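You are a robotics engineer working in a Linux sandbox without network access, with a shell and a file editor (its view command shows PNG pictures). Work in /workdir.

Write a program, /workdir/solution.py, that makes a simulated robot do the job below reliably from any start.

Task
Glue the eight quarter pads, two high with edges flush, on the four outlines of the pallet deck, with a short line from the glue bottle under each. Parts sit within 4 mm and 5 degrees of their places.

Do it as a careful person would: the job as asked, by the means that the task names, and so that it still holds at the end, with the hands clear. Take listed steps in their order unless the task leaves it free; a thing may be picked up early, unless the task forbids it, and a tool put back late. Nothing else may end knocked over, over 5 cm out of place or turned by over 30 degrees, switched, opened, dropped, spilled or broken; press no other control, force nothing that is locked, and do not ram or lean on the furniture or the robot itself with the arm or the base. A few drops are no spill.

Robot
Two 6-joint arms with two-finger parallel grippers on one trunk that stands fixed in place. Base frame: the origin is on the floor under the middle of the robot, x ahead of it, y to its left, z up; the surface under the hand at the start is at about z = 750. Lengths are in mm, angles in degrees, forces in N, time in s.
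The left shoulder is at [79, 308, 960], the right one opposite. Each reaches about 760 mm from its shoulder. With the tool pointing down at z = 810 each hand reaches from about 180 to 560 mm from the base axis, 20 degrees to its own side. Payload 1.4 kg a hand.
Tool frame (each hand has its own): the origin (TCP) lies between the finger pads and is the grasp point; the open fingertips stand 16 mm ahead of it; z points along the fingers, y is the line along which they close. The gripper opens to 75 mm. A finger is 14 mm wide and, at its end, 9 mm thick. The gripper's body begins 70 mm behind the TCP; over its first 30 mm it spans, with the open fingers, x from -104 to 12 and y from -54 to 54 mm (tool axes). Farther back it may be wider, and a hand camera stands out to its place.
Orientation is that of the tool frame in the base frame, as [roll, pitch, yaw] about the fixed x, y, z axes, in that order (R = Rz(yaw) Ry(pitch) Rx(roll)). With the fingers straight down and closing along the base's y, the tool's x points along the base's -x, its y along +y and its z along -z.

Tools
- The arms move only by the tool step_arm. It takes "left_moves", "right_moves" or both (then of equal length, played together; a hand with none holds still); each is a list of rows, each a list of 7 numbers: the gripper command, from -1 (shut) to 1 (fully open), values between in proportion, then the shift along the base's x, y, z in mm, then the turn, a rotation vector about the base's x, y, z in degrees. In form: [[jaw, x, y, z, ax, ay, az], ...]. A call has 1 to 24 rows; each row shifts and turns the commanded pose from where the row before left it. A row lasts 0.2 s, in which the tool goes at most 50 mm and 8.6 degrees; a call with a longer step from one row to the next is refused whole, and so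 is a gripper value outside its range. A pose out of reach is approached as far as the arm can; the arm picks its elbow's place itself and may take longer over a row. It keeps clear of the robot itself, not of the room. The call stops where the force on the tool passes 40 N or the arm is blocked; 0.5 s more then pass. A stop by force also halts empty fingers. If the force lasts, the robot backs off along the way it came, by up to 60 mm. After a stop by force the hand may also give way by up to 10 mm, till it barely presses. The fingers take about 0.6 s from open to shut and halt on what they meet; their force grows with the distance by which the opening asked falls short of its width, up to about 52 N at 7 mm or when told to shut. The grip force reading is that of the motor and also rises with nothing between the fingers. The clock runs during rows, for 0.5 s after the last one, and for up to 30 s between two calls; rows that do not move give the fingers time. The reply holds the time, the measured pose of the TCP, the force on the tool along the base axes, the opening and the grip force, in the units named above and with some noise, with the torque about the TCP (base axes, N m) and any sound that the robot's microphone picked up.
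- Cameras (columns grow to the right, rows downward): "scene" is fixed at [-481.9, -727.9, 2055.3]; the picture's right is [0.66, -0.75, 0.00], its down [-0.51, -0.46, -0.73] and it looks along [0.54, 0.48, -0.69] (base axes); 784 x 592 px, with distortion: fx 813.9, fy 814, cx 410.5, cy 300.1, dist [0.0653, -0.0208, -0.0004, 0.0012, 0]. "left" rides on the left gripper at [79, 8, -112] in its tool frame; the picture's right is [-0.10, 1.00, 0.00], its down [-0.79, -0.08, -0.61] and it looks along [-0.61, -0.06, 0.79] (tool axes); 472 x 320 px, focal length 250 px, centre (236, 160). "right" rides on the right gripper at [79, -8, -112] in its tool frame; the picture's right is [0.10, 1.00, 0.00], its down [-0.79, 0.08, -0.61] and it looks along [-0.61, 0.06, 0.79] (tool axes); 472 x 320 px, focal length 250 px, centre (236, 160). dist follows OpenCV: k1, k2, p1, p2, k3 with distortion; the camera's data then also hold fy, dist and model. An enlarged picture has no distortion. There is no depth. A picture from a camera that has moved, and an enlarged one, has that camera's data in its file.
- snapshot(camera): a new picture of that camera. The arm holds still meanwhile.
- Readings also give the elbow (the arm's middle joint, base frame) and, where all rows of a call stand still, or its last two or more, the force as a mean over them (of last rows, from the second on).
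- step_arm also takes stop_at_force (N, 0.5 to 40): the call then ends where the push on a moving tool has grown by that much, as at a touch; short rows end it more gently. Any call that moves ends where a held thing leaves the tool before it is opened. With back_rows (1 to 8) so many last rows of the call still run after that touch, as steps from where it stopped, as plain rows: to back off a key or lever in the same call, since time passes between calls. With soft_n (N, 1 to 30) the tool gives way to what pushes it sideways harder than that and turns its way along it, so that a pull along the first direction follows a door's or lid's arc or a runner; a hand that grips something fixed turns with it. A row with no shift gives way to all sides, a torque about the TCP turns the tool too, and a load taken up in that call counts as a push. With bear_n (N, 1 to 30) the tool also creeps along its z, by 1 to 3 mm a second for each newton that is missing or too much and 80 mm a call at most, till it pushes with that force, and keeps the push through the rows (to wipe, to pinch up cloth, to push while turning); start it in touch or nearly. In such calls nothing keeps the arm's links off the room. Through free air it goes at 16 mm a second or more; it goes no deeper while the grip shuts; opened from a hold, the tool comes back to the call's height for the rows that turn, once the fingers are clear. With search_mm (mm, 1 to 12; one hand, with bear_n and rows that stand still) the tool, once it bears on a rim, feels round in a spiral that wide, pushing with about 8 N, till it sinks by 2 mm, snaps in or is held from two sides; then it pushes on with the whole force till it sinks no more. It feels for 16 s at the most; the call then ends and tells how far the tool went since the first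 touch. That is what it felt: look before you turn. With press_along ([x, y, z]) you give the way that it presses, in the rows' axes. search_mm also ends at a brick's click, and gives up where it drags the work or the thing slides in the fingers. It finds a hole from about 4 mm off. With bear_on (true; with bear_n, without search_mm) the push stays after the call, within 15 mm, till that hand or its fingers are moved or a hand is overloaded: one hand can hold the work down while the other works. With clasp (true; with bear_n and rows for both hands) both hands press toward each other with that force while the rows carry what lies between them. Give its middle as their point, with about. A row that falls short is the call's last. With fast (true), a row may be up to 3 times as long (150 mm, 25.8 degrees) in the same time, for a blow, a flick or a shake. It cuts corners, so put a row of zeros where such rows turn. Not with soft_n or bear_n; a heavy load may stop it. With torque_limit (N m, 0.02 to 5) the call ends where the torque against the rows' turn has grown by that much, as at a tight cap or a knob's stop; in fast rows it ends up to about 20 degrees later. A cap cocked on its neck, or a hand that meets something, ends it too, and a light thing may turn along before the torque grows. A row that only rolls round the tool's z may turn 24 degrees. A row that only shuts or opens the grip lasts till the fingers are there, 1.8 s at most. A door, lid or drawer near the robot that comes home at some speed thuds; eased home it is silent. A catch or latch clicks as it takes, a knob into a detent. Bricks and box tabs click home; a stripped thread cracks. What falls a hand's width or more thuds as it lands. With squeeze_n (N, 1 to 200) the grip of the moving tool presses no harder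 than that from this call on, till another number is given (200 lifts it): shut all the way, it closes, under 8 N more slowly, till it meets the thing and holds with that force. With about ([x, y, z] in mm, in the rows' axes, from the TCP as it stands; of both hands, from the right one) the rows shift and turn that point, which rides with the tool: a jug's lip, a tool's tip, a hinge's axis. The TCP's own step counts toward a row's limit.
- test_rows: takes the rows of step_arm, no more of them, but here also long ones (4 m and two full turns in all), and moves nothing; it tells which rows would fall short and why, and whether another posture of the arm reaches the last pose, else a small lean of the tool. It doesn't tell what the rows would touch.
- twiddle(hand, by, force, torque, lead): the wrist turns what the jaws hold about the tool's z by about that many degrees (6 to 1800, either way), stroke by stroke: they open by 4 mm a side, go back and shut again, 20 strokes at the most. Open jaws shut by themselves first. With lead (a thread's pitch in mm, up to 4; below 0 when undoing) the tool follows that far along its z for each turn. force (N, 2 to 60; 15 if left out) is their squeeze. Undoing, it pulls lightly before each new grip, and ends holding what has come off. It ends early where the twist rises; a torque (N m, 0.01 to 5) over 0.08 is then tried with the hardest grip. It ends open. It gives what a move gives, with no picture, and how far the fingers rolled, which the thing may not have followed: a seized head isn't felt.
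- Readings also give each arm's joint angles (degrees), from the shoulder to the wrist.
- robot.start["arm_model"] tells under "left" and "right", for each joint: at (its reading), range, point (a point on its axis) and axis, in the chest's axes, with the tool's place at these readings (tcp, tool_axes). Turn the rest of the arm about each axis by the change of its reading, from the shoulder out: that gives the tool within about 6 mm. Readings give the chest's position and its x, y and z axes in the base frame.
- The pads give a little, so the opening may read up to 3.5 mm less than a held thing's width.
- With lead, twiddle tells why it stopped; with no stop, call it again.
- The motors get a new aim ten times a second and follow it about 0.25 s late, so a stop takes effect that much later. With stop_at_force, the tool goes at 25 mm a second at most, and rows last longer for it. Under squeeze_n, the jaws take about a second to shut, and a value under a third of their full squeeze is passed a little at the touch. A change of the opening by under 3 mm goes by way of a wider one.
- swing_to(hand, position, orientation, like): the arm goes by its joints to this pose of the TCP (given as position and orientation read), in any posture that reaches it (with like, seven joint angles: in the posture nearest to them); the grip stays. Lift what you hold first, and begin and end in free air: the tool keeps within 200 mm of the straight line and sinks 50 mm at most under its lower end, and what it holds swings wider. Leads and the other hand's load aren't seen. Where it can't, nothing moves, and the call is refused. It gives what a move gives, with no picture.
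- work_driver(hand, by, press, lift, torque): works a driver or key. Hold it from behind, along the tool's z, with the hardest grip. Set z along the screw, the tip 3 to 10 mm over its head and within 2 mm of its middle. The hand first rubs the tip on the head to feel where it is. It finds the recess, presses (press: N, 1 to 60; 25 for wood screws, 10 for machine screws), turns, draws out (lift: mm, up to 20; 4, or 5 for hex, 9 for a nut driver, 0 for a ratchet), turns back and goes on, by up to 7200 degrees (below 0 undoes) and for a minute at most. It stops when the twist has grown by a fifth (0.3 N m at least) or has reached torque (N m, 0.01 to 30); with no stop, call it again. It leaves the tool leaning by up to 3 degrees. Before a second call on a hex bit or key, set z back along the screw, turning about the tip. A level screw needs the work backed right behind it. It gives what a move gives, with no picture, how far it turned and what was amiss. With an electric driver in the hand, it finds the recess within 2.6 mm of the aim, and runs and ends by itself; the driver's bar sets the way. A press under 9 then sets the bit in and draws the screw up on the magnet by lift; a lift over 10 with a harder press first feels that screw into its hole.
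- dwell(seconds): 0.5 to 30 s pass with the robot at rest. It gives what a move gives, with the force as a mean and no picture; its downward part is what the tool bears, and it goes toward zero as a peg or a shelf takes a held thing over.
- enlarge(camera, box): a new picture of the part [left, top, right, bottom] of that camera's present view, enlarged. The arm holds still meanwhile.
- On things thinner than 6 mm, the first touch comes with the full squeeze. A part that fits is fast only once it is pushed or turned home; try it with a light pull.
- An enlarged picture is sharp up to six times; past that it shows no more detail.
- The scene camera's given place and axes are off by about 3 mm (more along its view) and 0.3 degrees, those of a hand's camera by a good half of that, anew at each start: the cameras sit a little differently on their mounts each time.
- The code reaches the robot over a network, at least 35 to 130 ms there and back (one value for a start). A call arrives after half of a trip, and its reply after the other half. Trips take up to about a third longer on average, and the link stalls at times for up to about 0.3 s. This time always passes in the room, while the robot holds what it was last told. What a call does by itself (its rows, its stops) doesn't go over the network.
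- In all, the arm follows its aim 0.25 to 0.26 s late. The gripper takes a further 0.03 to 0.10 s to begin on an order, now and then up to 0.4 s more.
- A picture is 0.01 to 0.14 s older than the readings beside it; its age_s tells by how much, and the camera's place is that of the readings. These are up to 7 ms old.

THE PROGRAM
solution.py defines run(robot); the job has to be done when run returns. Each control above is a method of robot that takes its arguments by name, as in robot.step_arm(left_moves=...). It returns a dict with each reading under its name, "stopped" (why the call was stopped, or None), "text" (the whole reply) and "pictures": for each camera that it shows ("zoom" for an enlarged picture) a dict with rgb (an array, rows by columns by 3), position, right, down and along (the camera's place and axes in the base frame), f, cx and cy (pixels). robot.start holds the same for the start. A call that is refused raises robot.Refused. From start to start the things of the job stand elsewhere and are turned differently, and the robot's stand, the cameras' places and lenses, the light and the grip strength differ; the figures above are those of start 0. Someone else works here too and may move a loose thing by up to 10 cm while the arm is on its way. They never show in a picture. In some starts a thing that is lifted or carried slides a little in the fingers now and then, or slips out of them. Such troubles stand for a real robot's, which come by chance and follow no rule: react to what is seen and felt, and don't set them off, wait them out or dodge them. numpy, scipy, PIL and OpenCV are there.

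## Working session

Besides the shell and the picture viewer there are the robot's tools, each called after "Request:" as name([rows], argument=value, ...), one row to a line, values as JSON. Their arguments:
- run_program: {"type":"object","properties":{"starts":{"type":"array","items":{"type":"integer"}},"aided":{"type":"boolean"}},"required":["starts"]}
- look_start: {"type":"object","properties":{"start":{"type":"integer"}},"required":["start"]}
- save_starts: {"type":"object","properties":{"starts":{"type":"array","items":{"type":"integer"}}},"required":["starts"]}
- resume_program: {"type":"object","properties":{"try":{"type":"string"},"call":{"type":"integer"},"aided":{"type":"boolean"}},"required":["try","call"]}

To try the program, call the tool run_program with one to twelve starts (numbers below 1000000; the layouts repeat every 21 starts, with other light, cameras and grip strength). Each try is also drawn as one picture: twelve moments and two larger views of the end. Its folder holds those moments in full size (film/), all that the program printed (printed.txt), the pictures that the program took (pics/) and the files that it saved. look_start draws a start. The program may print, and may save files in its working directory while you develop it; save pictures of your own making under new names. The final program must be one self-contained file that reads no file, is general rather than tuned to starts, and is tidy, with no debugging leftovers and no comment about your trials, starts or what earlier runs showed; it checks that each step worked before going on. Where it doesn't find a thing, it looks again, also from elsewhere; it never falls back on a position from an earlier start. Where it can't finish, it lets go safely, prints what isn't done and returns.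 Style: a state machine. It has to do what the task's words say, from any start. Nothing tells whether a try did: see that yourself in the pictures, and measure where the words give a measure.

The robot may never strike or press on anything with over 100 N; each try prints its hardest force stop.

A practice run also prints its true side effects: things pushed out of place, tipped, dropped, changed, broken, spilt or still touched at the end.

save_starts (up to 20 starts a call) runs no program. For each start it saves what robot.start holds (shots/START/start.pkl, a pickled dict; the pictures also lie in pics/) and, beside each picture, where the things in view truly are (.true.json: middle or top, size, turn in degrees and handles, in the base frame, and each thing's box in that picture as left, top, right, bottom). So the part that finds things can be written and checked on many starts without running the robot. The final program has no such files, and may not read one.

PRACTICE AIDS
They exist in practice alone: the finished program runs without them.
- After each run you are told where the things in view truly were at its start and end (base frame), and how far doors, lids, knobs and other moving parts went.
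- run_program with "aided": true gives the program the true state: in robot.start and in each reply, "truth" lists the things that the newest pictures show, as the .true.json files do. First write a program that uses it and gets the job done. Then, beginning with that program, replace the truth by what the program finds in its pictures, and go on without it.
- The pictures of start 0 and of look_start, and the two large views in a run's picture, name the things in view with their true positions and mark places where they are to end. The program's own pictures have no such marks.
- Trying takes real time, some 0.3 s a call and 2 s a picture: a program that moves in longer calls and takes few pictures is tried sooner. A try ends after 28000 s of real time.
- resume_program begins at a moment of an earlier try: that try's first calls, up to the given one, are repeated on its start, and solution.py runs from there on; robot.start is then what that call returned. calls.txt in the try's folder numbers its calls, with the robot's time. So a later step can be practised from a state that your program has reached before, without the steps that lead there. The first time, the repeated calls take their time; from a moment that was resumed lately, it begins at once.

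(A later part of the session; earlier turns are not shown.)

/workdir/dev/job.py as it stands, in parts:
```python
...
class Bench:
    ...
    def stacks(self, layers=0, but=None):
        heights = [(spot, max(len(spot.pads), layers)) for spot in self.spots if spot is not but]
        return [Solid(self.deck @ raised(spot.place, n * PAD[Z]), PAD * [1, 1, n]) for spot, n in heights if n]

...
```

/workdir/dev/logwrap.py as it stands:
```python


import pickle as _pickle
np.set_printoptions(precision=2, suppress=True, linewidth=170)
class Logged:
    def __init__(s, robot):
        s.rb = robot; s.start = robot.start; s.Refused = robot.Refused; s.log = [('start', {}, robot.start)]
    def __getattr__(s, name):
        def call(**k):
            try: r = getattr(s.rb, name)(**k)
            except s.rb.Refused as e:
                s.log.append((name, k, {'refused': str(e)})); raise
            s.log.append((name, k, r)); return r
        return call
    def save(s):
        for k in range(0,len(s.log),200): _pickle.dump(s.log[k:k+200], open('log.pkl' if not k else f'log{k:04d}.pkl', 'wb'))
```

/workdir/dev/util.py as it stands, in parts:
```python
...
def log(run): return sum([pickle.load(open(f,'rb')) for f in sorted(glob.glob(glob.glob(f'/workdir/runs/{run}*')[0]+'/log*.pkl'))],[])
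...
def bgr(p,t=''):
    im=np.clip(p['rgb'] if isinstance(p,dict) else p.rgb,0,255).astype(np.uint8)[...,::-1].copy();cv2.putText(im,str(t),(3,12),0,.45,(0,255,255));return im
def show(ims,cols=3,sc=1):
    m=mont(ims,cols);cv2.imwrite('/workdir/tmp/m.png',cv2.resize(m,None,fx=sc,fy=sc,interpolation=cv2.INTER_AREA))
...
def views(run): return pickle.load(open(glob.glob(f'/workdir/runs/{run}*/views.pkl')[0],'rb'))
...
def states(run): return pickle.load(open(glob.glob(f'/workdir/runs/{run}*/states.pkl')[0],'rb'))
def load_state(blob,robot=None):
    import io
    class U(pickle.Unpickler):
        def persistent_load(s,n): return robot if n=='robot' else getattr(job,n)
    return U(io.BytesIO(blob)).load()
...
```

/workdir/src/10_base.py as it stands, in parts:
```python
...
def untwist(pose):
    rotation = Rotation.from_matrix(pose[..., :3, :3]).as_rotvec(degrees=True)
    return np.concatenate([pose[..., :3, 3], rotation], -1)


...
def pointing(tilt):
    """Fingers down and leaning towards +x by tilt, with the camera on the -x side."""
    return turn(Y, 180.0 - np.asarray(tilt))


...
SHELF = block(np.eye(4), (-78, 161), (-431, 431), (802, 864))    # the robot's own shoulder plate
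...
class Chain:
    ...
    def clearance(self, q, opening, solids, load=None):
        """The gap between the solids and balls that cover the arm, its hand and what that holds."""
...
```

```bash
cd /workdir; cat src/20_vision*
```

```text
# ---------------------------------------------------------------------------------------- vision

# Points on the edges of a model, with the way along each edge, the way out, and what it looks like.
Edges = namedtuple("Edges", "points along outward respond")
Fit = namedtuple("Fit", "pose shown found information")


def camera_pose(picture):
    pose = shift(*picture["position"])
    pose[:3, :3] = np.array([picture["right"], picture["down"], picture["along"]]).T
    return pose


def shape_of(solid):
    """Points all over the box round a solid."""
    return apply(solid.pose, combinations(*[np.linspace(-1, 1, 7)] * 3).T * (solid.half + [solid.radius, solid.radius, 0]))


class View:
    """A picture, the pose of its camera, and the part of it that the robot's own hand leaves free."""

    def __init__(self, picture, camera, body, fingers):
        self.rgb = np.asarray(picture["rgb"], np.float32)
        self.smooth = cv2.GaussianBlur(self.rgb, (0, 0), 0.7)
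        self.camera, self.eye = camera, camera[:3, 3]
        self.focal = np.array([picture["f"], picture.get("fy", picture["f"])])
        self.centre = np.array([picture["cx"], picture["cy"]]) - 0.5
        self.dist = picture.get("dist", np.zeros(5))
        self.frame = np.zeros(self.rgb.shape[:2], np.uint8)
        self.frame[3:-3, 3:-3] = 1
        self.beyond_body = self.without(body, self.frame)
        self.free = self.without(fingers, self.beyond_body)

    def pixels(self, points):
        local = (points - self.eye) @ self.camera[:3, :3]
        ray = np.clip(local[..., :2] / np.maximum(local[..., 2:], 1.0), -3, 3)
        u, v = ray[..., 0], ray[..., 1]
        k1, k2, p1, p2, k3 = self.dist
        r = np.minimum(u * u + v * v, 0.6)
        gain = 1 + r * (k1 + r * (k2 + r * k3))
        bent = np.stack([u * gain + 2 * p1 * u * v + p2 * (r + 2 * u * u),
                         v * gain + 2 * p2 * u * v + p1 * (r + 2 * v * v)], -1)
        return bent * self.focal + self.centre

    def without(self, shapes, mask=None, margin=2):
        """The free part of the picture, less these convex shapes (each a set of points) and a margin."""
        mask = (self.free if mask is None else mask).copy()
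        for shape in shapes:
            ahead = shape[(shape - self.eye) @ self.camera[:3, 2] > 0]
            if len(ahead):
                outline = cv2.convexHull(np.round(self.pixels(ahead)).astype(np.int32))
                cv2.fillConvexPoly(mask, outline, 0)
                cv2.polylines(mask, [outline], True, 0, 2 * margin + 1)
        return mask

    def sample(self, image, pixels):
        grid = pixels.reshape(-1, pixels.shape[-2], 2).astype(np.float32)
        return cv2.remap(image, grid, None, cv2.INTER_LINEAR).reshape(pixels.shape[:-1] + image.shape[2:])

    def shows(self, points, mask=None):
        return self.sample(self.free if mask is None else mask, self.pixels(points)) > 0

    def cardboard(self):
        """From -1 to 1 for each pixel: how much it looks like a lit cardboard top."""
        rgb = cv2.GaussianBlur(self.rgb, (0, 0), 0.8)
        amount = orange(rgb)
        tinted = amount > 0.35 * rgb[..., 0] + 5
        bright = np.percentile(amount[tinted], 92) if tinted.any() else 255.0
        return (np.clip((amount / bright - 0.35) * 5, 0, 1) * tinted * 2 - 1).astype(np.float32)


def orange(rgb):
    return rgb[..., 0] - rgb[..., 2]


# Each of the next five rates every place along colour profiles that cross an edge outwards
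# (two samples a pixel); zero means "not here".

def printed_line(profiles):
    level = np.log(profiles[..., 0] + 5)
    dip = np.minimum(level[:, :-12], level[:, 12:]) - level[:, 6:-6]
    tinted = orange(profiles) > 0.3 * profiles[..., 0] + 5
    return dip * (dip > 0.03) * tinted[:, :-12] * tinted[:, 12:]


def cardboard_edge(profiles):
    amount = orange(profiles)
    inside = amount[:, 3:-9]
    drop = inside - amount[:, 9:-3]
    sharp = (drop > 0.13 * inside + 3) & (amount[:, :-12] > 0.55 * amount.max(1, keepdims=True))
    sharp &= amount[:, :-12] > 0.3 * profiles[:, :-12, 0] + 5
    passed = np.cumsum((np.cumsum(sharp, 1) > 0) & ~sharp, 1) > 0
    return drop * (sharp & ~passed)


def cardboard_end(profiles):
    amount = orange(profiles)
    drop = amount[:, 4:-8] - amount[:, 8:-4]
    return drop * (drop > 0.12 * amount[:, 4:-8] + 2.5)


def faint_edge(profiles):
    level = np.log(profiles + 8)
    step = norm(level[:, 8:-4] - level[:, 4:-8], axis=-1)
    return np.sqrt(step) * (step > 0.05)


def label_edge(profiles):
    level = profiles.mean(-1)
    rise = level[:, 9:-3] - level[:, 3:-9]
    return rise * (rise > 0.2 * level[:, 3:-9] + 4) / (level[:, :-12] + 30)


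def measure(view, pose, edges, reach):
    """For the edges found within `reach` pixels: how far off they lie, and how a twist moves them."""
    at = view.pixels(apply(pose, edges.points))
    along = view.pixels(apply(pose, edges.points + 0.1 * edges.along)) - at
    along /= norm(along, axis=1, keepdims=True) + 1e-9
    across = along[:, ::-1] * [1, -1]
    out = view.pixels(apply(pose, edges.points + 0.1 * edges.outward)) - at
    across *= np.sign((across * out).sum(1, keepdims=True))
    steps = np.arange(-reach - 3, reach + 3.1, 0.5)
    grid = at[:, None] + steps[:, None] * across[:, None]
    profiles = sum(view.sample(view.rgb, grid + k * along[:, None]) for k in (-1.5, 0, 1.5)) / 3
    response = edges.respond(cv2.GaussianBlur(profiles, (7, 1), 1.2))
    steps = steps[6:-6]
    peak = (response * np.exp(-0.5 * (steps / reach) ** 2)).argmax(1)
    near = response * (np.abs(np.arange(len(steps)) - peak[:, None]) <= 4)
    weight = np.maximum(near - 0.5 * near.max(1, keepdims=True), 0)
    found = (weight.sum(1) > 0) & (peak > 0) & (peak < len(steps) - 1)
    offset = (weight * steps).sum(1) / (weight.sum(1) + 1e-9)
    moved = view.pixels(apply(pose @ twist(np.eye(6) * 0.01), edges.points))
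    slope = ((moved - at) * across).sum(-1).T / 0.01
    return offset[found], slope[found]


def track(view, pose, model, spread, reaches=(8, 5, 3, 2.5)):
    """Fit a model to the picture. `model(pose)` lists its edges in view; `spread` is the doubt
    about the given pose, for the shift along and the turn about its own axes."""
    prior = np.diag(1 / (np.asarray(spread, float) + 1e-4) ** 2)
    state = np.zeros(6)
    for reach in reaches:
        now = pose @ twist(state)
        groups = [edges for edges in model(now) if len(edges.points)]
        if not groups:
            return Fit(pose, 0, 0, prior)
        offset, slope = (np.concatenate(part) for part in zip(*[measure(view, now, e, reach) for e in groups]))
        step, scale = np.zeros(6), float(reach)
        for _ in range(6):
            weight = 1 / (1 + ((offset - slope @ step) / scale) ** 2) ** 2
            information = slope.T @ (slope * weight[:, None]) + prior
            step = np.linalg.solve(information, slope.T @ (offset * weight) - prior @ state)
            scale = max(0.7 * scale, reach / 3)
        state += step
    found = int((np.abs(offset - slope @ step) < 1.0).sum())
    return Fit(pose @ twist(state), sum(len(edges.points) for edges in groups), found, information)


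def flat_edges(view, pose, points, normals, respond, mask):
    keep = view.shows(apply(pose, points), mask)
    return Edges(points[keep], np.cross([0, 0, 1.0], normals[keep]), normals[keep], respond)


def outline_edges(view, frame, place, mask=None):
    """The printed outline round `place`, which is given in `frame`."""
    points, normals = rim(OUTLINE, 4.0, 3.0)
    return flat_edges(view, frame, apply(place, points), normals, printed_line, mask)


def foot_edges(view, frame, place, mask):
    """The outer edge of an outline, which is all that shows of it round a laid pad."""
    points, normals = rim(np.add(OUTLINE, 1.3), 4.0, 3.0)
    return flat_edges(view, frame, apply(place, points), -normals, cardboard_edge, mask)


def top_edges(view, frame, pad=np.eye(4), mask=None):
    """The edges of the top of a pad, whose pose is given in `frame`."""
    points, normals = rim(PAD, 4.0, 3.0)
    return flat_edges(view, frame, apply(pad @ shift(z=PAD[Z]), points), normals @ pad[:3, :3].T, cardboard_edge, mask)


def by_contrast(view, frame, edges):
    """Split the edges of a top into strong ones, over a side face in view, and those that may be faint."""
    points, along, outward, _ = edges
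    towards = apply(inv(frame), [view.eye]) - points
    strong = (towards * outward).sum(1) > 0.12 * norm(towards, axis=1)
    return [Edges(points[strong] - [0, 0, LINER / 2], along[strong], outward[strong], cardboard_edge),
            Edges(points[~strong], along[~strong], outward[~strong], faint_edge)]


def rectangles(view, evidence, plane, area, half, cell, least):
    """Rectangles in an area of a level plane that the evidence (an image, -1 to 1) fills, best first."""
    xs, ys = (np.arange(low - 60, high + 60, cell) for low, high in area)
    points = apply(plane, np.stack(np.broadcast_arrays(xs, ys[:, None], 0.0), -1))
    steep = view.eye[Z] - plane[Z, 3] > 0.25 * norm(points - view.eye, axis=-1)
    plan = (view.sample(evidence, view.pixels(points)) * steep).astype(np.float32)
    size = int(norm(half[:2]) / cell) + 5
    u, v = np.meshgrid(*[np.arange(-size, size + 1) * cell] * 2)
    angles = np.arange(0, 180, 10.0)
    scores = []
    for angle in np.radians(angles):
        beyond = np.maximum(np.abs(u * np.cos(angle) + v * np.sin(angle)) - half[X],
                            np.abs(v * np.cos(angle) - u * np.sin(angle)) - half[Y])
        inside, round_it = beyond < 0, (beyond > 0.5 * cell) & (beyond < 3 * cell)
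        pattern = inside / inside.sum() - 0.6 * round_it / round_it.sum()
        scores.append(cv2.filter2D(plan, -1, pattern.astype(np.float32), borderType=cv2.BORDER_CONSTANT))
    best, which = np.max(scores, 0), np.argmax(scores, 0)
    found = []
    while best.max() > least and len(found) < 14:
        row, col = np.unravel_index(best.argmax(), best.shape)
        found.append(plane @ flat(xs[col], ys[row], 0.0, angles[which[row, col]]))
        best[np.hypot(xs - xs[col], ys[:, None] - ys[row]) < 1.7 * half[Y]] = -1
    return found


def fit_deck(view, guess):
    """The bare deck near a rough guess, by its four outlines; None if they aren't there."""
    def model(pose):
        return [outline_edges(view, pose, shift(x, y)) for x, y in OUTLINES]

    starts = [guess @ shift(x, y) for x, y in ((0, 0), (12, 0), (-12, 0), (0, 12), (0, -12))]
    fits = [track(view, start, model, (30, 30, 20, 4, 4, 6), (12, 12, 8, 5, 3, 2.5)) for start in starts]
    fit = max(fits, key=lambda fit: fit.found)
    return fit if fit.found > max(110, 0.5 * fit.shown) else None


def deck_candidates(view):
    """Large cardboard rectangles within the robot's reach, with their y axes away from it."""
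    found = rectangles(view, view.cardboard() * view.free, shift(z=DECK_TOP), ((0, 750), (-750, 750)), DECK + 8, 7.0, 0.3)
    found = [pose for pose in found if norm(pose[:2, 3]) < 720][:3]
    return [pose if pose[:2, 1] @ pose[:2, 3] > 0 else pose @ turn(Z, 180.0) for pose in found]


def fit_pad(view, guess, spread=(15, 15, 2, 0.3, 0.3, 15), reaches=(8, 5, 3, 2.5), mask=None, least=42):
    """A loose pad near a guess; None unless most of its top's edges are found."""
    fit = track(view, guess, lambda pose: [top_edges(view, pose, mask=mask)], spread, reaches)
    if fit.found < max(least, 0.7 * fit.shown):
        return None
    points, normals = rim(PAD, 10.0, 6.0)
    towards = apply(inv(fit.pose), [view.eye]) - points
    facing = (towards * normals).sum(1) > 0.2 * norm(towards, axis=1)
    top = view.sample(view.rgb, view.pixels(apply(fit.pose, points - 8 * normals + [0, 0, PAD[Z]])))[:, 0]
    sides = view.sample(view.rgb, view.pixels(apply(fit.pose, points)))[facing, 0]
    return fit if len(sides) == 0 or np.median(sides) < 0.75 * np.median(top) else None


def agreement(view, poses, edges, gap):
    """For each pose, how well the picture shows cardboard that ends at these edges (0 to 1),
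    going by the colours `gap` pixels to either side."""
    at = view.pixels(apply(poses, edges.points))
    along = view.pixels(apply(poses, edges.points + edges.along)) - at
    across = along[..., ::-1] * [gap, -gap] / (norm(along, axis=-1, keepdims=True) + 1e-9)
    out = view.pixels(apply(poses[0], edges.points + edges.outward)) - at[0]
    across *= np.sign((out * across[0]).sum(-1, keepdims=True))
    inside, outside = view.sample(view.smooth, at - across), view.sample(view.smooth, at + across)
    tinted = np.clip((orange(inside) / (inside[..., 0] + 8) - 0.25) / 0.15, 0, 1)
    return (tinted * np.tanh(norm(np.log((outside + 8) / (inside + 8)), axis=-1) / 0.5)).mean(1)


def search(view, guess, edges, spread):
    """Find cardboard far from a guess, by trying many poses and closing in on the best of them."""
    random, spread = np.random.default_rng(0), np.asarray(spread, float)
    best = np.zeros((1, 6))
    for scatter, gap in ((1.0, 6.0), (0.35, 4.5), (0.2, 3.0), (0.12, 2.0), (0.07, 1.5), (0.04, 1.5)):
        states = best[random.integers(len(best), size=1500)] + scatter * spread * random.normal(size=(1500, 6))
        states[:len(best)] = best
        scores = agreement(view, guess @ twist(states), edges, gap)
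        order = np.argsort(0.004 * ((states / (spread + 1e-6)) ** 2).sum(1) - scores)[:40]
        best = states[order]
    return guess @ twist(best[0]), scores[order[0]]


def held_edges(view, pose):
    """The edges of a held pad: those of its top and, where its near end shows, of both liners there."""
    points, along, outward, _ = top_edges(view, pose, mask=view.beyond_body)
    if apply(inv(pose), [view.eye])[0, X] < -PAD[X]:
        points[outward[:, X] < 0, Z] -= LINER
    if apply(inv(pose), [view.eye])[0, X] < -PAD[X] - 10:
        low = np.linspace(-PAD, PAD * [-1, 1, -1], 22)[1:-1]
        low = low[view.shows(apply(pose, low), view.frame)]
        points, along, outward = map(np.vstack, ((points, low), (along, 0 * low + [0, 1, 0]), (outward, 0 * low + [0, 0, -1])))
    return Edges(points, along, outward, cardboard_end)


def fit_held_pad(view, guess):
    """The pad between the fingers, where it should be or else slid some way."""
    pose, score = search(view, guess, held_edges(view, guess), (3.0, 1.0, 6.0, 0.4, 6.0, 0.5))
    fit = track(view, pose, lambda pose: [held_edges(view, pose)], (1.5, 0.5, 1.5, 0.3, 1.0, 0.3), (3, 2.5, 2))
    return fit if score > 0.4 and fit.found >= 0.4 * fit.shown else None


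def follow_slide(view, pose):
    """The pose of a held pad: the given one, unless the picture shows that it has slid down."""
    slides = np.r_[0, -3:20:0.5]
    scores = agreement(view, pose @ shift(z=-slides), held_edges(view, pose), 1.0)
    slide = slides[scores.argmax()]
    if slide <= 1.5 or scores.max() < scores[np.abs(slides) <= 1].max() + 0.05:
        return pose
    return track(view, pose @ shift(z=-slide), lambda pose: [held_edges(view, pose)],
                 (1.0, 0.3, 1.0, 0.1, 0.6, 0.2), (3, 2.5, 2)).pose


def pad_has_gone(view, pose):
    """Whether the near end of a pad's top, right under the hand, is no longer where it was."""
    points, along, outward, respond = held_edges(view, pose)
    near = outward[:, X] < 0
    if near.sum() < 6 or apply(inv(pose), [view.eye])[0, X] > -PAD[X] - 10:
        return False
    offsets, _ = measure(view, pose, Edges(points[near], along[near], outward[near], respond), 9)
    return (np.abs(offsets) < 7).sum() < 0.5 * near.sum()


def pad_lies_at(view, pose, mask):
    """Whether the edges of a pad's top show at this pose, where its dark sides set them off."""
    edges = by_contrast(view, pose, top_edges(view, pose, mask=mask))[0]
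    return len(edges.points) >= 6 and (np.abs(measure(view, pose, edges, 7)[0]) < 4).sum() >= 0.5 * len(edges.points)


def glue_on(view, surface):
    """For each millimetre along a pad's place, how many across it are white."""
    x, y = np.meshgrid(np.arange(-45.0, 46), np.arange(-22.0, 23))
    colour = view.sample(view.rgb, view.pixels(apply(surface, np.stack([x, y, 0 * x + 1], -1))))
    blue = colour[..., 2] / (colour[..., 0] + 1)
    return ((blue > np.median(blue) + 0.2) & (colour[..., 2] > 1.25 * np.median(colour[..., 2]))).sum(0)


def bottle_edges(view, pose, pivot=0.0):
    """The two ends of the bottle's black band and the bottle's sides, in a frame `pivot` above its tip."""
    eye = apply(inv(pose), [view.eye])[0]
    edge_on = np.degrees(np.arccos(BOTTLE_RADIUS / max(norm(eye[:2]), BOTTLE_RADIUS)))
    ends = combinations(np.linspace(-0.75, 0.75, 13) * edge_on, LABEL)
    sides = combinations((-edge_on, edge_on), np.r_[56:76:3, 82:126:5])
    groups = []
    for (angle, z), respond in ((ends, label_edge), (sides, faint_edge)):
        frames = flat(0.0, 0.0, z - pivot, heading(eye) + angle) @ shift(BOTTLE_RADIUS)
        frames = frames[view.shows(apply(pose, frames[:, :3, 3]))]
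        radial, around, up, points = np.moveaxis(frames[:, :3], -1, 0)
        away = up * np.sign(points[:, Z:] + pivot - np.mean(LABEL))
        groups.append(Edges(points, around, away, respond) if respond is label_edge else Edges(points, up, radial, respond))
    return groups


def shade(view, bottles, heights):
    """For each of these poses of the bottle, how light its near side is at those heights."""
    facing = bottles @ turn(Z, heading(apply(inv(bottles), [view.eye])[:, 0]))
    z, angle = combinations(heights, np.radians([-50, -17, 17, 50]))
    points = apply(facing, np.c_[BOTTLE_RADIUS * np.cos(angle), BOTTLE_RADIUS * np.sin(angle), z])
    return np.percentile(view.sample(view.rgb, view.pixels(points)).mean(-1), 40, axis=1)


def fit_bottle(view, guess, spread=(15, 15, 1.5, 0.3, 0.3, 0), reaches=(8, 5, 3, 2.5), share=0.7):
    fit = track(view, guess, lambda pose: bottle_edges(view, pose), spread, reaches)
    return fit if fit.found >= max(20, share * fit.shown) else None


def fit_held_bottle(view, guess):
    """The bottle between the fingers, where it should be or else slid and turned some way."""
    pivot = LABEL[1] - 20
    hinge = inv(guess)[:3, :3] @ view.tool[:3, Y]
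    fits = []
    for pitch in (0, -10, 10):
        poses = guess @ shift(z=pivot) @ twist([0, 0, 0, *pitch * hinge]) @ shift(z=np.arange(-44.0, 12) - pivot)
        body = np.min([shade(view, poses, [LABEL[0] - below]) for below in (2, 6, 10)], 0)
        start = poses[np.argmax(body / (shade(view, poses, [LABEL[0] + 2, LABEL[0] + 5]) + 15))]
        fits.append(track(view, start @ shift(z=pivot), lambda pose: bottle_edges(view, pose, pivot),
                          (4, 2, 4, 1.5, 5, 0), (12, 8, 5, 3, 2.5)))
        if fits[0].found >= max(30, 0.85 * fits[0].shown):
            break
    fit = max(fits, key=lambda fit: fit.found - 0.5 * fit.shown)
    return fit._replace(pose=fit.pose @ shift(z=-pivot)) if fit.found >= max(20, 0.55 * fit.shown) else None


def find_bottle(view, frame):
    """The bottle, upright in its holder, anywhere on the bench; None if the picture doesn't show it."""
    x, y = combinations(*[np.arange(*span, 4.0) for span in BENCH])
    tips = apply(frame, np.c_[x, y, 0 * x + HOLDER_FLOOR - TABLE])
    caps = (tips + [0, 0, BOTTLE_LENGTH]).reshape(len(np.unique(x)), -1, 3)
    colour = view.sample(view.rgb, view.pixels(caps)).reshape(-1, 3)
    tips = tips[view.shows(caps).ravel() & (colour.min(1) > 0.7 * colour.max(1)) & (colour.min(1) > 110)]
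    if not len(tips):
        return None
    poses = shift(*tips.T)
    band = np.maximum(shade(view, poses, [LABEL[0] + 5, LABEL[0] + 9]), shade(view, poses, [LABEL[1] - 5, LABEL[1] - 9]))
    score = np.minimum(shade(view, poses, [LABEL[0] - 6]), shade(view, poses, [LABEL[1] + 6])) / (band + 15)
    for _ in range(3):
        best = poses[score.argmax()]
        fit = fit_bottle(view, best) if score.max() > 1.3 else None
        if fit and fit.shown > 45:
            return fit
        score[apart(poses, best) < 25] = 0
    return None


def find_pads(view, frame, deck, hidden=()):
    """The pads that lie flat on the bench, as far as the picture shows them beside the hidden shapes."""
    mask = view.without(hidden)
    evidence = view.cardboard() * view.without([shape_of(Solid(deck, DECK + [10, 12, -7]))], mask)
    found = []
    for top in rectangles(view, evidence, raised(frame, 2 * PAD[Z]), BENCH, PAD, 4.0, 0.65):
        fit = fit_pad(view, raised(top, -PAD[Z]), mask=mask)
        if fit and all(apart(fit.pose, other) > 45 for other in found):
            found.append(fit.pose)
    return found
```

```bash
cd /workdir/dev; cat build.sh x_run.py resume.py ed.py util.py t_plan.py
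```

```text
#!/bin/bash
# build.sh: job.py from the parts; build.sh X.py: solution.py = job + dev wrapper X; build.sh final: pure
cd /workdir; cat src/[0-9]*.py > dev/job.py
if [ "$1" = final ]; then cp dev/job.py solution.py
elif [ -n "$1" ]; then cat dev/job.py dev/logwrap.py dev/$1 > solution.py; fi
import sys as _sys, time as _time, io as _io
_STATES="find_deck calibrate survey plan pull pick gauge_pad set_down bring_pad lower_pad fix_pad check_pad haul_deck locate_deck take_bottle draw_lines return_bottle inspect_glue recover search right_pad".split()
_TR=[];_ST={};_OFF=[0]
def _trace(cls,name,show):
    f=getattr(cls,name)
    def g(*a,**k):
        r=f(*a,**k);show(r,*a,**k);return r
    g.__name__=name;setattr(cls,name,g)
def _say(*a): _TR.append(f'{_J.now:6.1f} #{len(_RB.log)-1} '+' '.join(str(x) for x in a))
class _P(_pickle.Pickler):
    def persistent_id(s,o):
        if o is _RB: return 'robot'
        if isinstance(o,type) and globals().get(o.__name__) is o: return o.__name__
        if isinstance(o,dict) and 'pictures' in o and 'text' in o: return None
class _U(_pickle.Unpickler):
    def persistent_load(s,n): return _RB if n=='robot' else globals()[n]
def _dump(job):
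    keep=[a.reply for a in job.arms]
    for a in job.arms: a.reply={k:v for k,v in a.reply.items() if k!='pictures'}
    st=job.state;job.state=None;b=_io.BytesIO();_P(b).dump(job);job.state=st
    for a,r in zip(job.arms,keep): a.reply=r
    return b.getvalue()
def _gn(g):
    y,r,t=Rotation.from_matrix((g@inv(pointing(0)))[:3,:3]).as_euler('ZXY',degrees=True);return f't{-t:.0f} b{-g[0,3]:.0f} r{r:.0f} y{y:.0f}'
def _wrap(name):
    f=getattr(Job,name)
    def g(s):
        t=s.task
        _ST[len(_RB.log)-1]=(name,_dump(s))
        if name!='plan': _say('==',name,s.arm.hand if not t else t.arm.hand, *( [t.start[:2,3].round(),_gn(t.grip),'->',(s.bench.spots.index(t.spot) if t.spot else t.goal[:2,3].round()),round(t.cost)] if name=='pick' else [t.pad.pose[:2,3].round(),t.force,(t.end-t.start)[:3,3].round(),t.length,round(t.cost)] if name=='pull' else []))
        n=len(t.spot.pads) if name=='fix_pad' else 0
        try: r=f(s)
        except Trouble as e: _say('!! trouble',e);raise
        if name=='survey': _say('pads',[(*p.pose[:2,3].round().astype(int).tolist(),p.hits) for p in s.bench.loose],'bottle',s.bench.bottle is not None and s.bench.bottle[:2,3])
        if name=='calibrate': _say('deck',untwist(s.bench.deck),len(s.sightings))
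        if name=='pull': _say('pulled',untwist(t.pad.pose).round(),t.pad in s.bench.loose)
        if name=='fix_pad' and len(t.spot.pads)>n: _say('laid',s.bench.spots.index(t.spot),untwist(inv(t.spot.place)@nearer_end(t.spot.pads[-1],t.spot.place)))
        return r
    g.__name__=name;setattr(Job,name,g)
for _n in [n for n in _STATES if hasattr(Job,n)]: _wrap(_n)
def _hand(r,v,g,*a):
    A=_J.arm;t=_J.task if A.holding=='pad' else _J.gluing
    _say('  hand',r and untwist(inv(v.tool)@r.pose@t.grip),round(A.opening,1),(_LF[0].found,_LF[0].shown))
def _tracef(name,show):
    f=globals()[name]
    def g(*a,**k):
        r=f(*a,**k);show(r,*a);return r
    globals()[name]=g
_tracef('fit_held_pad',_hand);_tracef('fit_held_bottle',_hand)
_trace(Arm,'take_back',lambda r,s,a,b:_say('  short',a,b,re.search(r'\((row.*?);',s.reply['text'])[1]))
def _sight(r,b,view,spot,*a,**k):
    e=''
    if r is not None and _J.arm.holding=='pad': e=untwist(inv(r@_J.task.goal)@view.tool@_J.arm.in_hand)
    _say('  sight',None if r is None else untwist(inv(b.deck@spot.place)@r@spot.place).round(1),_LF[0].found,_LF[0].shown,'err',e)
_LF=[None]
_trace(Bench,'find_deck_again',lambda r,b,*a:_say('  deck',r,untwist(inv(b.frame)@b.deck),_LF[0].found,_LF[0].shown))
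_trace(Bench,'sight',_sight)
_tk=track
def track(*a,**k):
    _LF[0]=_tk(*a,**k);return _LF[0]
_fp=fit_pad
def fit_pad(v,g,*a,**k):
    r=_fp(v,g,*a,**k)
    if a and a[0][0] in (8,2): _say('  close',r and untwist(inv(g)@r.pose),_LF[0].found,_LF[0].shown)
    return r
_go=glue_on
def glue_on(*a):
    r=_go(*a);_say('  glue',(r>1).sum(),r.sum());return r
_hs=follow_slide
def follow_slide(v,p):
    r=_hs(v,p)
    if r is not p: _say('  SLID',untwist(inv(p)@r))
    return r
_lk=Arm.look
_VS={}
def _look(s):
    v=_lk(s);_VS[len(_RB.log)-1]=dict(hand=s.hand,camera=v.camera,tool=v.tool,in_hand=_J.arm.in_hand,holding=_J.arm.holding,opening=s.opening,deck=_J.bench and _J.bench.deck,pads=_J.bench and [list(x.pads) for x in _J.bench.spots],bottle=_J.bench and _J.bench.bottle);return v
Arm.look=_look
def run(robot):
    global _J,_RB
    _RB=Logged(robot)
    if '_RESUME' in globals():
        import base64,zlib
        n,name,blob=_RESUME;_RB.log+=[('skip',{},{})]*n
        _J=_U(_io.BytesIO(zlib.decompress(base64.b64decode(blob)))).load()
        _J.state=getattr(_J,name)
        for o,d in [(_J,dict(landing=None,hauls=0,fallen=None))]+[(a,dict(adrift=True)) for a in _J.arms]:
            for k,v in d.items(): o.__dict__.setdefault(k,v)
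    else: _J=Job(_RB)
    try: (globals().get('main') or Job.run)(_J)
    finally:
        _RB.save();open('trace.txt','w').write('\n'.join(_TR)+'\n');_pickle.dump(_VS,open('views.pkl','wb'));_pickle.dump(_ST,open('states.pkl','wb'));print('cpu',round(_time.process_time()),'time',round(_J.now))
"resume.py RUN CALL [extra.py]: solution.py = job + wrapper, going on from the state saved at that call"
import sys,glob,pickle,base64,zlib,os
run,n=sys.argv[1],int(sys.argv[2])
d=glob.glob(f'/workdir/runs/{run}*/states.pkl')[0];name,blob=pickle.load(open(d,'rb'))[n]
os.system('/workdir/dev/build.sh x_run.py')
with open('/workdir/solution.py','a') as f:
    f.write(f'\n_RESUME=({n},{(os.environ.get("STATE") or name)!r},{base64.b64encode(zlib.compress(blob))!r})\n')
    for e in sys.argv[3:]: f.write(open(e).read())
print(os.path.basename(os.path.dirname(d)),n,name)
def sub(path,a,b):
    path='/workdir/'+path;s=open(path).read();assert a in s,(path,a);open(path,'w').write(s.replace(a,b,1))
def between(path,a,b,new):
    "replace from the start of a up to (not including) b"
    path='/workdir/'+path;s=open(path).read();i=s.index(a);j=s.index(b,i+1) if b else len(s);open(path,'w').write(s[:i]+new+s[j:])
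B,V,A,P,J=['src/'+n for n in ('10_base.py','20_vision.py','30_arm.py','40_plan.py','50_job.py')]
import pickle,time,sys,glob,numpy as np,cv2,layouts
sys.path.insert(0,'/workdir/tmp');from mont import mont
import job
from job import *
np.set_printoptions(precision=2,suppress=True,linewidth=170)
def log(run): return sum([pickle.load(open(f,'rb')) for f in sorted(glob.glob(glob.glob(f'/workdir/runs/{run}*')[0]+'/log*.pkl'))],[])
def snaps(L): return [(i,k['camera'],r['pictures'][k['camera']]) for i,(n,k,r) in enumerate(L) if n=='snapshot']
def bgr(p,t=''):
    im=np.clip(p['rgb'] if isinstance(p,dict) else p.rgb,0,255).astype(np.uint8)[...,::-1].copy();cv2.putText(im,str(t),(3,12),0,.45,(0,255,255));return im
def show(ims,cols=3,sc=1):
    m=mont(ims,cols);cv2.imwrite('/workdir/tmp/m.png',cv2.resize(m,None,fx=sc,fy=sc,interpolation=cv2.INTER_AREA))
def dots(im,v,P,c=(0,255,0)):
    for u in v.pixels(P).reshape(-1,2): cv2.circle(im,(int(u[0]*16),int(u[1]*16)),8,c,-1,cv2.LINE_8,4)
class Fake:
    def __init__(s,L): s.start=L[0][2];s.L=L
    def snapshot(s,camera): return s.L[s.i][2]
def view_at(arm,L,i):
    arm.robot.i=i;arm.reply=[x[2] for x in L[:i] if 'time_s' in x[2]][-1];return arm.look()
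def rpose(r,h):
    p=shift(*r[f'{h}_position']);p[:3,:3]=Rotation.from_euler('xyz',r[f'{h}_orientation'],degrees=True).as_matrix();return p
def joints(L,h):
    "per step_arm call of hand h: index, aims per row (joint), reading after"
    c=Chain(1 if h=='left' else -1);aim=rpose(L[0][2],h);out=[]
    for i,(n,k,r) in enumerate(L):
        if n=='step_arm' and f'{h}_moves' in k and 'text' in r:
            A=[]
            m=re.search(r'out of reach.*?row (\d+)',r['text'])
            for row in k[f'{h}_moves'][:int(m[1]) if m else 24]:
                t=twist([0,0,0,*row[4:]])@aim;t[:3,3]=aim[:3,3]+row[1:4];aim=t;A.append(aim)
            out.append((i,c.inverse(np.array(A)),c.inverse(rpose(r,h)),r))
            if r['stopped']: aim=rpose(r,h)
    return out
def views(run): return pickle.load(open(glob.glob(f'/workdir/runs/{run}*/views.pkl')[0],'rb'))
def view_of(L,VS,i):
    d=VS[i];body=shape_of(block(np.eye(4),(-104,12),(-54,54),(-100,-70)))
    v=View(L[i][2]['pictures'][d['hand']],d['camera'],[apply(d['tool'],body),shape_of(SHELF)],[apply(d['tool'],finger(s,d['opening'])) for s in (-1,1)]);v.tool=d['tool'];v.d=d;return v
def plot(series,t='',w=600,h=120):
    im=np.full((h,w,3),255,np.uint8);lo=min(np.min(s) for s in series);hi=max(np.max(s) for s in series)+1e-6
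    for s,c in zip(series,((200,0,0),(0,0,220),(0,150,0))):
        P=np.c_[np.linspace(4,w-4,len(s)),h-5-(np.array(s)-lo)/(hi-lo)*(h-10)].astype(np.int32);cv2.polylines(im,[P],False,c,1)
        for p in P: cv2.circle(im,tuple(map(int,p)),1,c,-1)
    cv2.putText(im,f'{t} {lo:.1f}..{hi:.1f}',(w//2-40,12),0,.42,(0,0,0));im[-1]=0;return im
def states(run): return pickle.load(open(glob.glob(f'/workdir/runs/{run}*/states.pkl')[0],'rb'))
def load_state(blob,robot=None):
    import io
    class U(pickle.Unpickler):
        def persistent_load(s,n): return robot if n=='robot' else getattr(job,n)
    return U(io.BytesIO(blob)).load()
def gname(g):
    y,r,t=Rotation.from_matrix((g@inv(pointing(0)))[:3,:3]).as_euler('ZXY',degrees=True);return f'{-t:z.0f}/{-g[0,3]:z.0f}'+(f'r{r:.0f}' if abs(r)>1 else '')+(f'y{y:.0f}' if abs(y)>1 else '')
from util import *
class RB: start=pickle.load(open('../shots/0/start.pkl','rb'))
def gname(g):
    y,r,t=Rotation.from_matrix((g@inv(pointing(0)))[:3,:3]).as_euler('ZXY',degrees=True);return f'{-t:z.0f}/{-g[0,3]:z.0f}'+(f'r{r:.0f}' if abs(r)>1 else '')+(f'y{y:.0f}' if abs(y)>1 else '')
for s in map(int,sys.argv[1:]) if sys.argv[1:] else range(21):
    D=layouts.deck(s);arms=[a for a in (Arm(RB,'left'),Arm(RB,'right')) if apart(a.chain.stand,D)<670]
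    b=Bench(D,arms);b.bottle=D@shift(90,180,-5);b.loose=[Loose(p,100,3) for p in layouts.pads(s)];o=[];t0=time.process_time();wet=[];tm=0
    for it in range(40):
        if not b.openings(): break
        t=time.process_time();f=b.next_task(wet);tm=max(tm,time.process_time()-t);d='!' if b.daring>100 else ''
        if b.bearer and not f: b.bearer.holding=None;o.append('back');continue
        if isinstance(f,Gluing) and not f.strokes: f.arm.holding='bottle';o.append(d+'CLEAR'+f.arm.hand[0]);continue
        if not f: o.append('STUCK'+str([p.pose[:2,3].round() for p in b.loose]));break
        if isinstance(f,Haul): b.deck=f.goal;o.append(f'HAUL{apart(f.goal,D):.0f} s{b.spots.index(f.spot)} c{f.cost:.0f} x{f.grip[0,3]:.0f} gap{shelf_gap(b.deck,b.spots[2]):.1f}')
        elif isinstance(f,Gluing): wet=[x[0] for x in f.strokes];o.append(f'{d}G{f.arm.hand[0]}{len(wet)}')
        elif isinstance(f,Pull):
            o.append(f'{d}{"P" if f.force else "H"}{f.arm.hand[0]}{f.pad.pose[:2,3].round().astype(int)}{f.length:.0f}mm@{heading(f.way):.0f}t{np.degrees(np.arccos(-f.start[2,2])):.0f}');f.pad.pose=shift(*f.way*f.length)@f.pad.pose
        elif f.spot: o.append(f'{d}{f.arm.hand[0]}{f.cost:.0f}');f.spot.pads.append(f.goal);wet.remove(f.spot);b.loose.remove(f.pad)
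        else: o.append(f'{d}F{f.arm.hand[0]}{f.pad.pose[:2,3].round().astype(int)}{gname(f.grip)}');f.pad.pose=f.goal
    print(s,' '.join(o),f'| {tm:.1f} {time.process_time()-t0:.0f}s',flush=True)
```

```bash
cd /workdir/dev; ./build.sh x_run.py; ls ../runs | tail -15; cat ../runs/032*/trace.txt | head -90; cat ../runs/032*/printed.txt | tail
```

```text
028_start52
028_start53
028_start54
028_start55
029_start46
030_start43
031_start56
031_start57
031_start58
031_start59
031_start60
031_start61
031_start62
031_start63
032_start51
 521.2 #308 == haul_deck left
 526.9 #311   sight [-1.   0.   0.2 -0.   0.2 -0. ] 96 99 err 
 544.1 #320 == locate_deck left
 554.9 #325   deck True [ 8.07 36.39 31.47  4.33 -0.42 -5.74] 219 233
 557.4 #327   deck True [ 7.1  35.91 30.55  4.32 -0.3  -5.68] 239 242
 565.2 #330   deck True [ 7.62 36.08 30.64  4.39 -0.27 -5.59] 175 185
 565.2 #330 == pick left [561. 531.] t28 b34 r0 y-0 -> [191. 643.] 90
 580.6 #339 == set_down left
 593.8 #347 == take_bottle left
 604.1 #353   hand [ 2.25  0.12  2.53 -0.59  0.51  0.07] 40.9 (37, 39)
 604.1 #353 == draw_lines left
 611.3 #356   hand [ 2.31  0.13  2.34 -0.58  0.29  0.07] 40.9 (37, 39)
 628.0 #362 == return_bottle left
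 631.6 #364   hand [ 2.29  0.08  2.54 -0.6   0.59  0.08] 40.9 (38, 39)
 637.2 #368   hand [ 2.22  0.09  2.85 -0.6   1.08  0.08] 40.9 (37, 39)
 640.6 #371 == inspect_glue left
 645.0 #373   sight [ 1.4 -0.6  0.2 -0.1  0.2 -0.1] 194 194 err 
 645.0 #373   glue 47 366
 645.0 #373 == pick left [192. 641.] t-10 b-20 r0 y-0 -> 2 41
 656.8 #381 == gauge_pad left
 656.8 #382   hand [ 1.86  0.02 -3.05 -0.2  -0.21  0.07] 52.0 (57, 57)
 656.8 #382 == bring_pad left
 666.3 #385   sight [ 1.4  0.5  0.2 -0.  -0.  -0.2] 81 83 err [ 0.46  5.91 46.72 -0.79  1.35 -0.12]
 668.9 #387   sight [ 0.7  0.3  0.2  0.  -0.  -0.2] 66 69 err [ 4.09 10.73 11.01  1.62 -0.34 -0.15]
 671.0 #389 == lower_pad left
 677.2 #395 !! trouble the left arm was stopped: stopped in row 2 (left hand): the force on the tool passed its limit at 41 N (the readings are from after the stop); the commanded pose is now the measured one
 677.2 #395 == recover left
 680.9 #397 == set_down left
 696.6 #405 == pick left [ 82. 534.] t-10 b-20 r0 y-0 -> 2 60
 709.8 #415 == gauge_pad left
 709.8 #416   hand [ 1.48  0.02 -0.35  0.41 -0.55  0.14] 51.8 (57, 57)
 709.8 #416 == bring_pad left
 719.1 #419   sight [ 2.  -0.8  0.2 -0.  -0.  -0.2] 75 77 err [-3.64  2.18 44.77 -0.2   1.13  0.08]
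 721.5 #421   sight [ 2.5 -0.4  0.3 -0.  -0.  -0.2] 48 59 err [ 1.31  7.46  6.83  2.36 -0.14  0.25]
 723.6 #423 == lower_pad left
 725.6 #426   sight [ 2.6 -2.4  0.3 -0.  -0.  -0.2] 33 43 err [ 1.24  4.78  3.41  0.91 -0.14  0.26]
 728.0 #429   sight [ 2.4 -3.8  0.3 -0.  -0.  -0.1] 35 38 err [ 0.37  1.81  0.08 -0.45  0.63 -0.01]
 728.0 #429 == fix_pad left
 741.4 #434 laid 2 [ 0.37  1.81 15.    0.    0.   -0.01]
 741.4 #434 == check_pad left
 741.4 #435   sight [ 0.  -4.6  0.7 -0.1  0.   0.6] 102 130 err 
 744.3 #437   sight [ 1.  -3.4  0.5 -0.1  0.2  0.8] 223 245 err 
 744.3 #437 == take_bottle left
 755.0 #443   hand [ 3.82 -0.    0.77 -0.15  0.31 -0.41] 40.7 (37, 39)
 755.0 #443 == draw_lines left
 758.5 #445   hand [ 2.83 -0.3   3.86  0.55  3.14 -0.92] 40.7 (31, 39)
 775.7 #452 == return_bottle left
 778.9 #454   hand [ 3.37 -0.    2.2  -0.27  1.57 -0.43] 40.7 (37, 39)
 785.6 #459   hand [ 3.7   0.02  1.27 -0.26  0.86 -0.44] 40.7 (36, 39)
 789.1 #462 == inspect_glue left
 792.2 #464   sight [ 1.6 -4.   0.3 -0.1  0.3  0.7] 124 152 err 
 793.7 #466   sight [ 1.7 -4.6  0.1 -0.1  0.2  0.6] 125 151 err 
 795.3 #468   sight [ 1.4 -4.8  0.1 -0.1  0.2  0.6] 123 153 err 
 796.8 #470   sight [ 1.2 -4.7  0.1 -0.1  0.3  0.6] 124 151 err 
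 801.0 #472   sight [ 0.8 -4.2 -0.3 -0.1 -0.   0.5] 88 128 err 
 801.0 #472   glue 40 312
 801.0 #472 == pick left [529. 246.] t10 b-20 r0 y-0 -> 2 66
 820.9 #484 == gauge_pad left
 820.9 #485   hand [-0.76  0.1  -2.3  -0.04 -0.93  0.04] 52.2 (70, 70)
 820.9 #485 == bring_pad left
 825.8 #487   sight [ 0.3 -3.6 -0.  -0.  -0.   0.1] 51 69 err [-2.89  4.75 40.58  0.32  0.73 -0.39]
 828.3 #489   sight [ 0.2 -4.2 -0.1 -0.  -0.   0.2] 51 71 err [ 2.43  5.01  4.29  2.54  0.03 -0.03]
 830.5 #491 == lower_pad left
 831.5 #493   sight [ 0.  -4.  -0.1 -0.  -0.   0.3] 49 68 err [1.26 4.29 4.17 2.58 0.14 0.15]
 833.9 #496   sight [-0.1 -3.4 -0.1 -0.  -0.   0.4] 45 50 err [0.24 1.14 0.59 1.05 0.5  0.06]
 833.9 #496 == fix_pad left
 847.4 #501 laid 2 [ 0.24  1.14 45.    0.    0.    0.06]
 847.4 #501 == check_pad left
 847.4 #502   sight [ 0.8 -3.9 -0.6 -0.2 -0.1  0.5] 97 111 err 
 849.9 #504   sight [ 1.1 -4.   0.7 -0.1  0.1  0.5] 151 153 err 
 853.0 #506   sight [ 1.1 -4.1  1.  -0.1 -0.2  0.8] 281 287 err 
lower_pad: the left arm was stopped: stopped in row 2 (left hand): the force on the tool passed its limit at 41 N (the readings are from after the stop); the commanded pose is now the measured one
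All eight pads are glued on.
cpu 14 time 873
```

```bash
cd /workdir/dev; cat > t28.py <<'E'
from util import *
L=log('032');VS=views('032');S=states('032')
J=load_state(S[389][1]);A=J.arms[0];b=J.bench
print('deck',untwist(b.deck))
for i in range(384,398):
    n,k,r=L[i]
    if 'time_s' in r:
        A.reply=r;p=A.pose
        print(i,n,len(k.get('left_moves',[])),'pose',untwist(inv(b.deck)@p@inv(pointing(0))),'F',r['left_force'],'M',r['left_moment'],'cl',[round(float(A.chain.clearance(A.q,53,[s])),1) for s in [SHELF]+b.stacks()])
        F=np.array(r['left_force']);M=np.array(r['left_moment'])*1000
        if norm(F)>12:
            Ft=p[:3,:3].T@F;Mt=p[:3,:3].T@M;print('   tool F',Ft,'closest pt',np.cross(Ft,Mt)/norm(Ft)**2)
ims=[bgr(L[i][2]['pictures']['left'],i) for i in (385,387,419,421,426,429)]
show(ims,3)
E
python t28.py; ls ../runs/032*/ ../runs/032*/film
```

```text
deck [310.62 397.82 780.64   4.09  -1.99 -50.6 ]
384 step_arm 16 pose [-65.05 -55.07  64.26  -0.89  11.64  -0.33] F [-1.0, -0.6, 1.3] M [-0.02, 0.01, 0.01] cl [26.1, 53.1, 62.7, 50.5]
386 step_arm 9 pose [-61.88 -50.68  29.05   1.46   9.86  -0.12] F [0.8, -0.8, 5.6] M [-0.65, -0.18, -0.03] cl [22.3, 42.5, 38.2, 18.3]
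388 step_arm 2 pose [-61.33 -50.64  29.13   1.64   9.65  -0.12] F [1.2, 0.2, 3.3] M [-0.39, -0.05, -0.06] cl [22.3, 42.6, 38.8, 18.7]
389 step_arm 2 pose [-61.73 -50.86  28.65   1.43   9.57  -0.1 ] F [-1.6, -1.0, 6.6] M [-0.52, -0.14, -0.04] cl [22.0, 42.4, 38.3, 18.4]
390 step_arm 2 pose [-61.01 -52.    28.2    0.22  10.05  -0.44] F [-3.9, 1.1, 18.1] M [-1.83, -0.83, -0.15] cl [23.1, 42.0, 36.8, 17.5]
   tool F [  6.43  -0.89 -17.38] closest pt [-98.74 -26.65 -35.18]
391 step_arm 2 pose [-60.59 -53.44  25.22  -1.11   9.45  -0.61] F [-4.1, 1.6, 23.6] M [-2.57, -1.14, -0.1] cl [22.7, 41.0, 34.8, 15.3]
   tool F [  7.65  -0.85 -22.74] closest pt [-107.33  -29.44  -35.  ]
392 step_arm 2 pose [-61.71 -55.64  24.15  -2.6   10.28  -0.64] F [-3.6, 3.5, 29.0] M [-2.94, -1.35, -0.24] cl [22.5, 41.5, 32.7, 12.3]
   tool F [ 10.07   0.29 -27.65] closest pt [-100.17  -27.61  -36.76]
393 step_arm 2 pose [-61.96 -55.96  23.88  -2.79  10.3   -0.72] F [-5.0, 2.5, 33.0] M [-3.36, -1.54, -0.19] cl [22.2, 41.6, 32.6, 11.9]
   tool F [ 10.9   -1.42 -31.61] closest pt [-101.51  -27.33  -33.76]
394 step_arm 2 pose [-62.89 -58.23  23.19  -3.92  10.8   -0.75] F [-4.9, 2.7, 34.9] M [-3.47, -1.68, -0.17] cl [21.5, 40.7, 31.8, 10.0]
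   tool F [ 11.61  -1.84 -33.33] closest pt [-100.64  -25.12  -33.67]
395 step_arm 2 pose [-61.17 -59.08  26.75  -4.95  10.19  -0.96] F [-0.4, 0.3, 4.7] M [-0.33, -0.15, 0.02] cl [23.6, 42.4, 33.8, 14.3]
396 dwell 0 pose [-61.01 -58.58  26.71  -4.85  10.18  -0.97] F [0.1, 0.0, 5.5] M [-0.45, -0.07, -0.04] cl [24.0, 42.2, 33.6, 14.3]
397 step_arm 10 pose [-61.93 -51.76  87.    -3.49  10.16  -0.77] F [-0.6, 0.4, -1.3] M [-0.03, -0.03, 0.02] cl [30.2, 51.5, 78.2, 70.2]
../runs/032_start51/:
calls.txt
film
film.png
log.pkl
log0200.pkl
log0400.pkl
pics
printed.txt
solution.py
states.pkl
trace.txt
views.pkl

../runs/032_start51/film:
00_0s.png
01_49s.png
02_78s.png
03_118s.png
04_153s.png
05_218s.png
06_283s.png
07_397s.png
08_490s.png
09_671s.png
10_786s.png
11_873s.png
```

View /workdir/tmp/m.png

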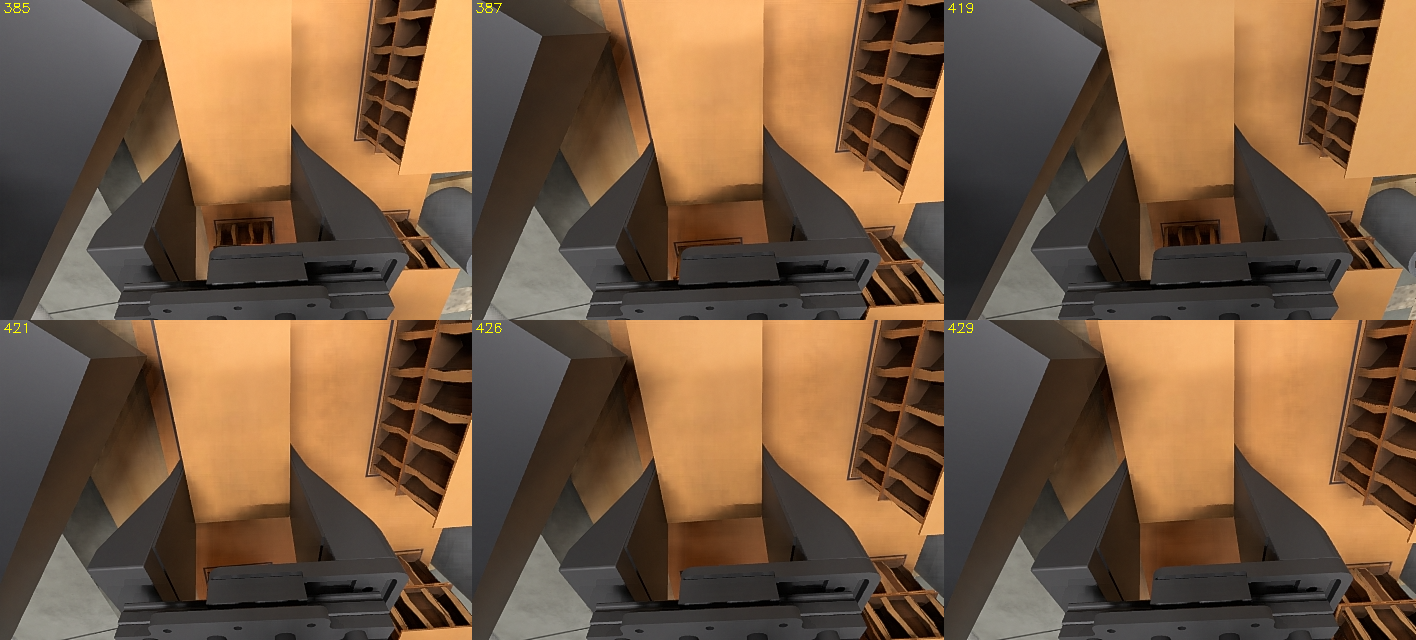

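```bash
cd /workdir/dev; cat x_body.py; ls ../runs | head -40 | tr '\n' ' '; ls ../tmp | head -80 | tr '\n' ' '
```

```text
import pickle
def run(robot):
    out=[];rng=np.random.default_rng(1)
    for hand in ('left',):
        arm=Arm(robot,hand);c=arm.motors
        arm.jaw=53.0;arm.send(np.zeros((4,6)))
        n=0
        while n<260:
            tilt=rng.choice([-20,-10,0,10,20,28,35]);yaw=rng.uniform(0,360);z=rng.choice([771,794,824])
            if rng.random()<.7: p=np.array([300,rng.uniform(150,470),z]);d=np.array([-1,0,0.])
            else: p=np.array([rng.uniform(20,190),570,z]);d=np.array([0,-1,0.])
            P=shift(*(p+d*np.arange(0,150,1.0)[:,None]).T)@turn(Z,yaw)@pointing(tilt)
            q=c.inverse(P);ok=np.minimum(q-JOINT_RANGE[0],JOINT_RANGE[1]-q).min(1)>3
            cl=c.clearance(q,53,[SHELF])
            k=np.argmax(cl<-6)
            if k<45 or not ok[k-45:k+1].all(): continue
            path=[arm.aim,c.forward((c.inverse(arm.aim)+c.inverse(raised(P[k-42],120)))/2),raised(P[k-42],120),*P[k-42:k+1:2][:21]]
            path=np.array(path);steps=step_between(path[:-1],path[1:])
            try: r=robot.test_rows(left_moves=[[2*53/75-1,*s.tolist()] for s in steps])
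            except Exception as e: print(e);n+=1;continue
            if n<4: print(r['text'][:700])
            out.append((path[1:],r['text']));n+=1
    pickle.dump(out,open('body.pkl','wb'))
002_start1 003_start1 004_start1 005_start1 005_start14 006_start1 007_start1 008_start1 009_start1 010_start1 011_start1 012_start1 013_start0 013_start17 013_start20 013_start9 014_start9 015_start1 016_start1 017_start1 018_start1 018_start2 018_start5 018_start6 019_start1 020_start15 020_start6 021_start21 021_start24 021_start25 021_start27 021_start31 021_start33 021_start38 021_start39 022_start21 022_start24 022_start25 022_start27 022_start31 005_start1.png 005_start14.png a.txt aims.pkl e.py kin0.py last.sh lays looks.pkl m.png m2.png mont.py p1.txt p2.txt src_022 src_027 src_028 src_031 src_v1 
```

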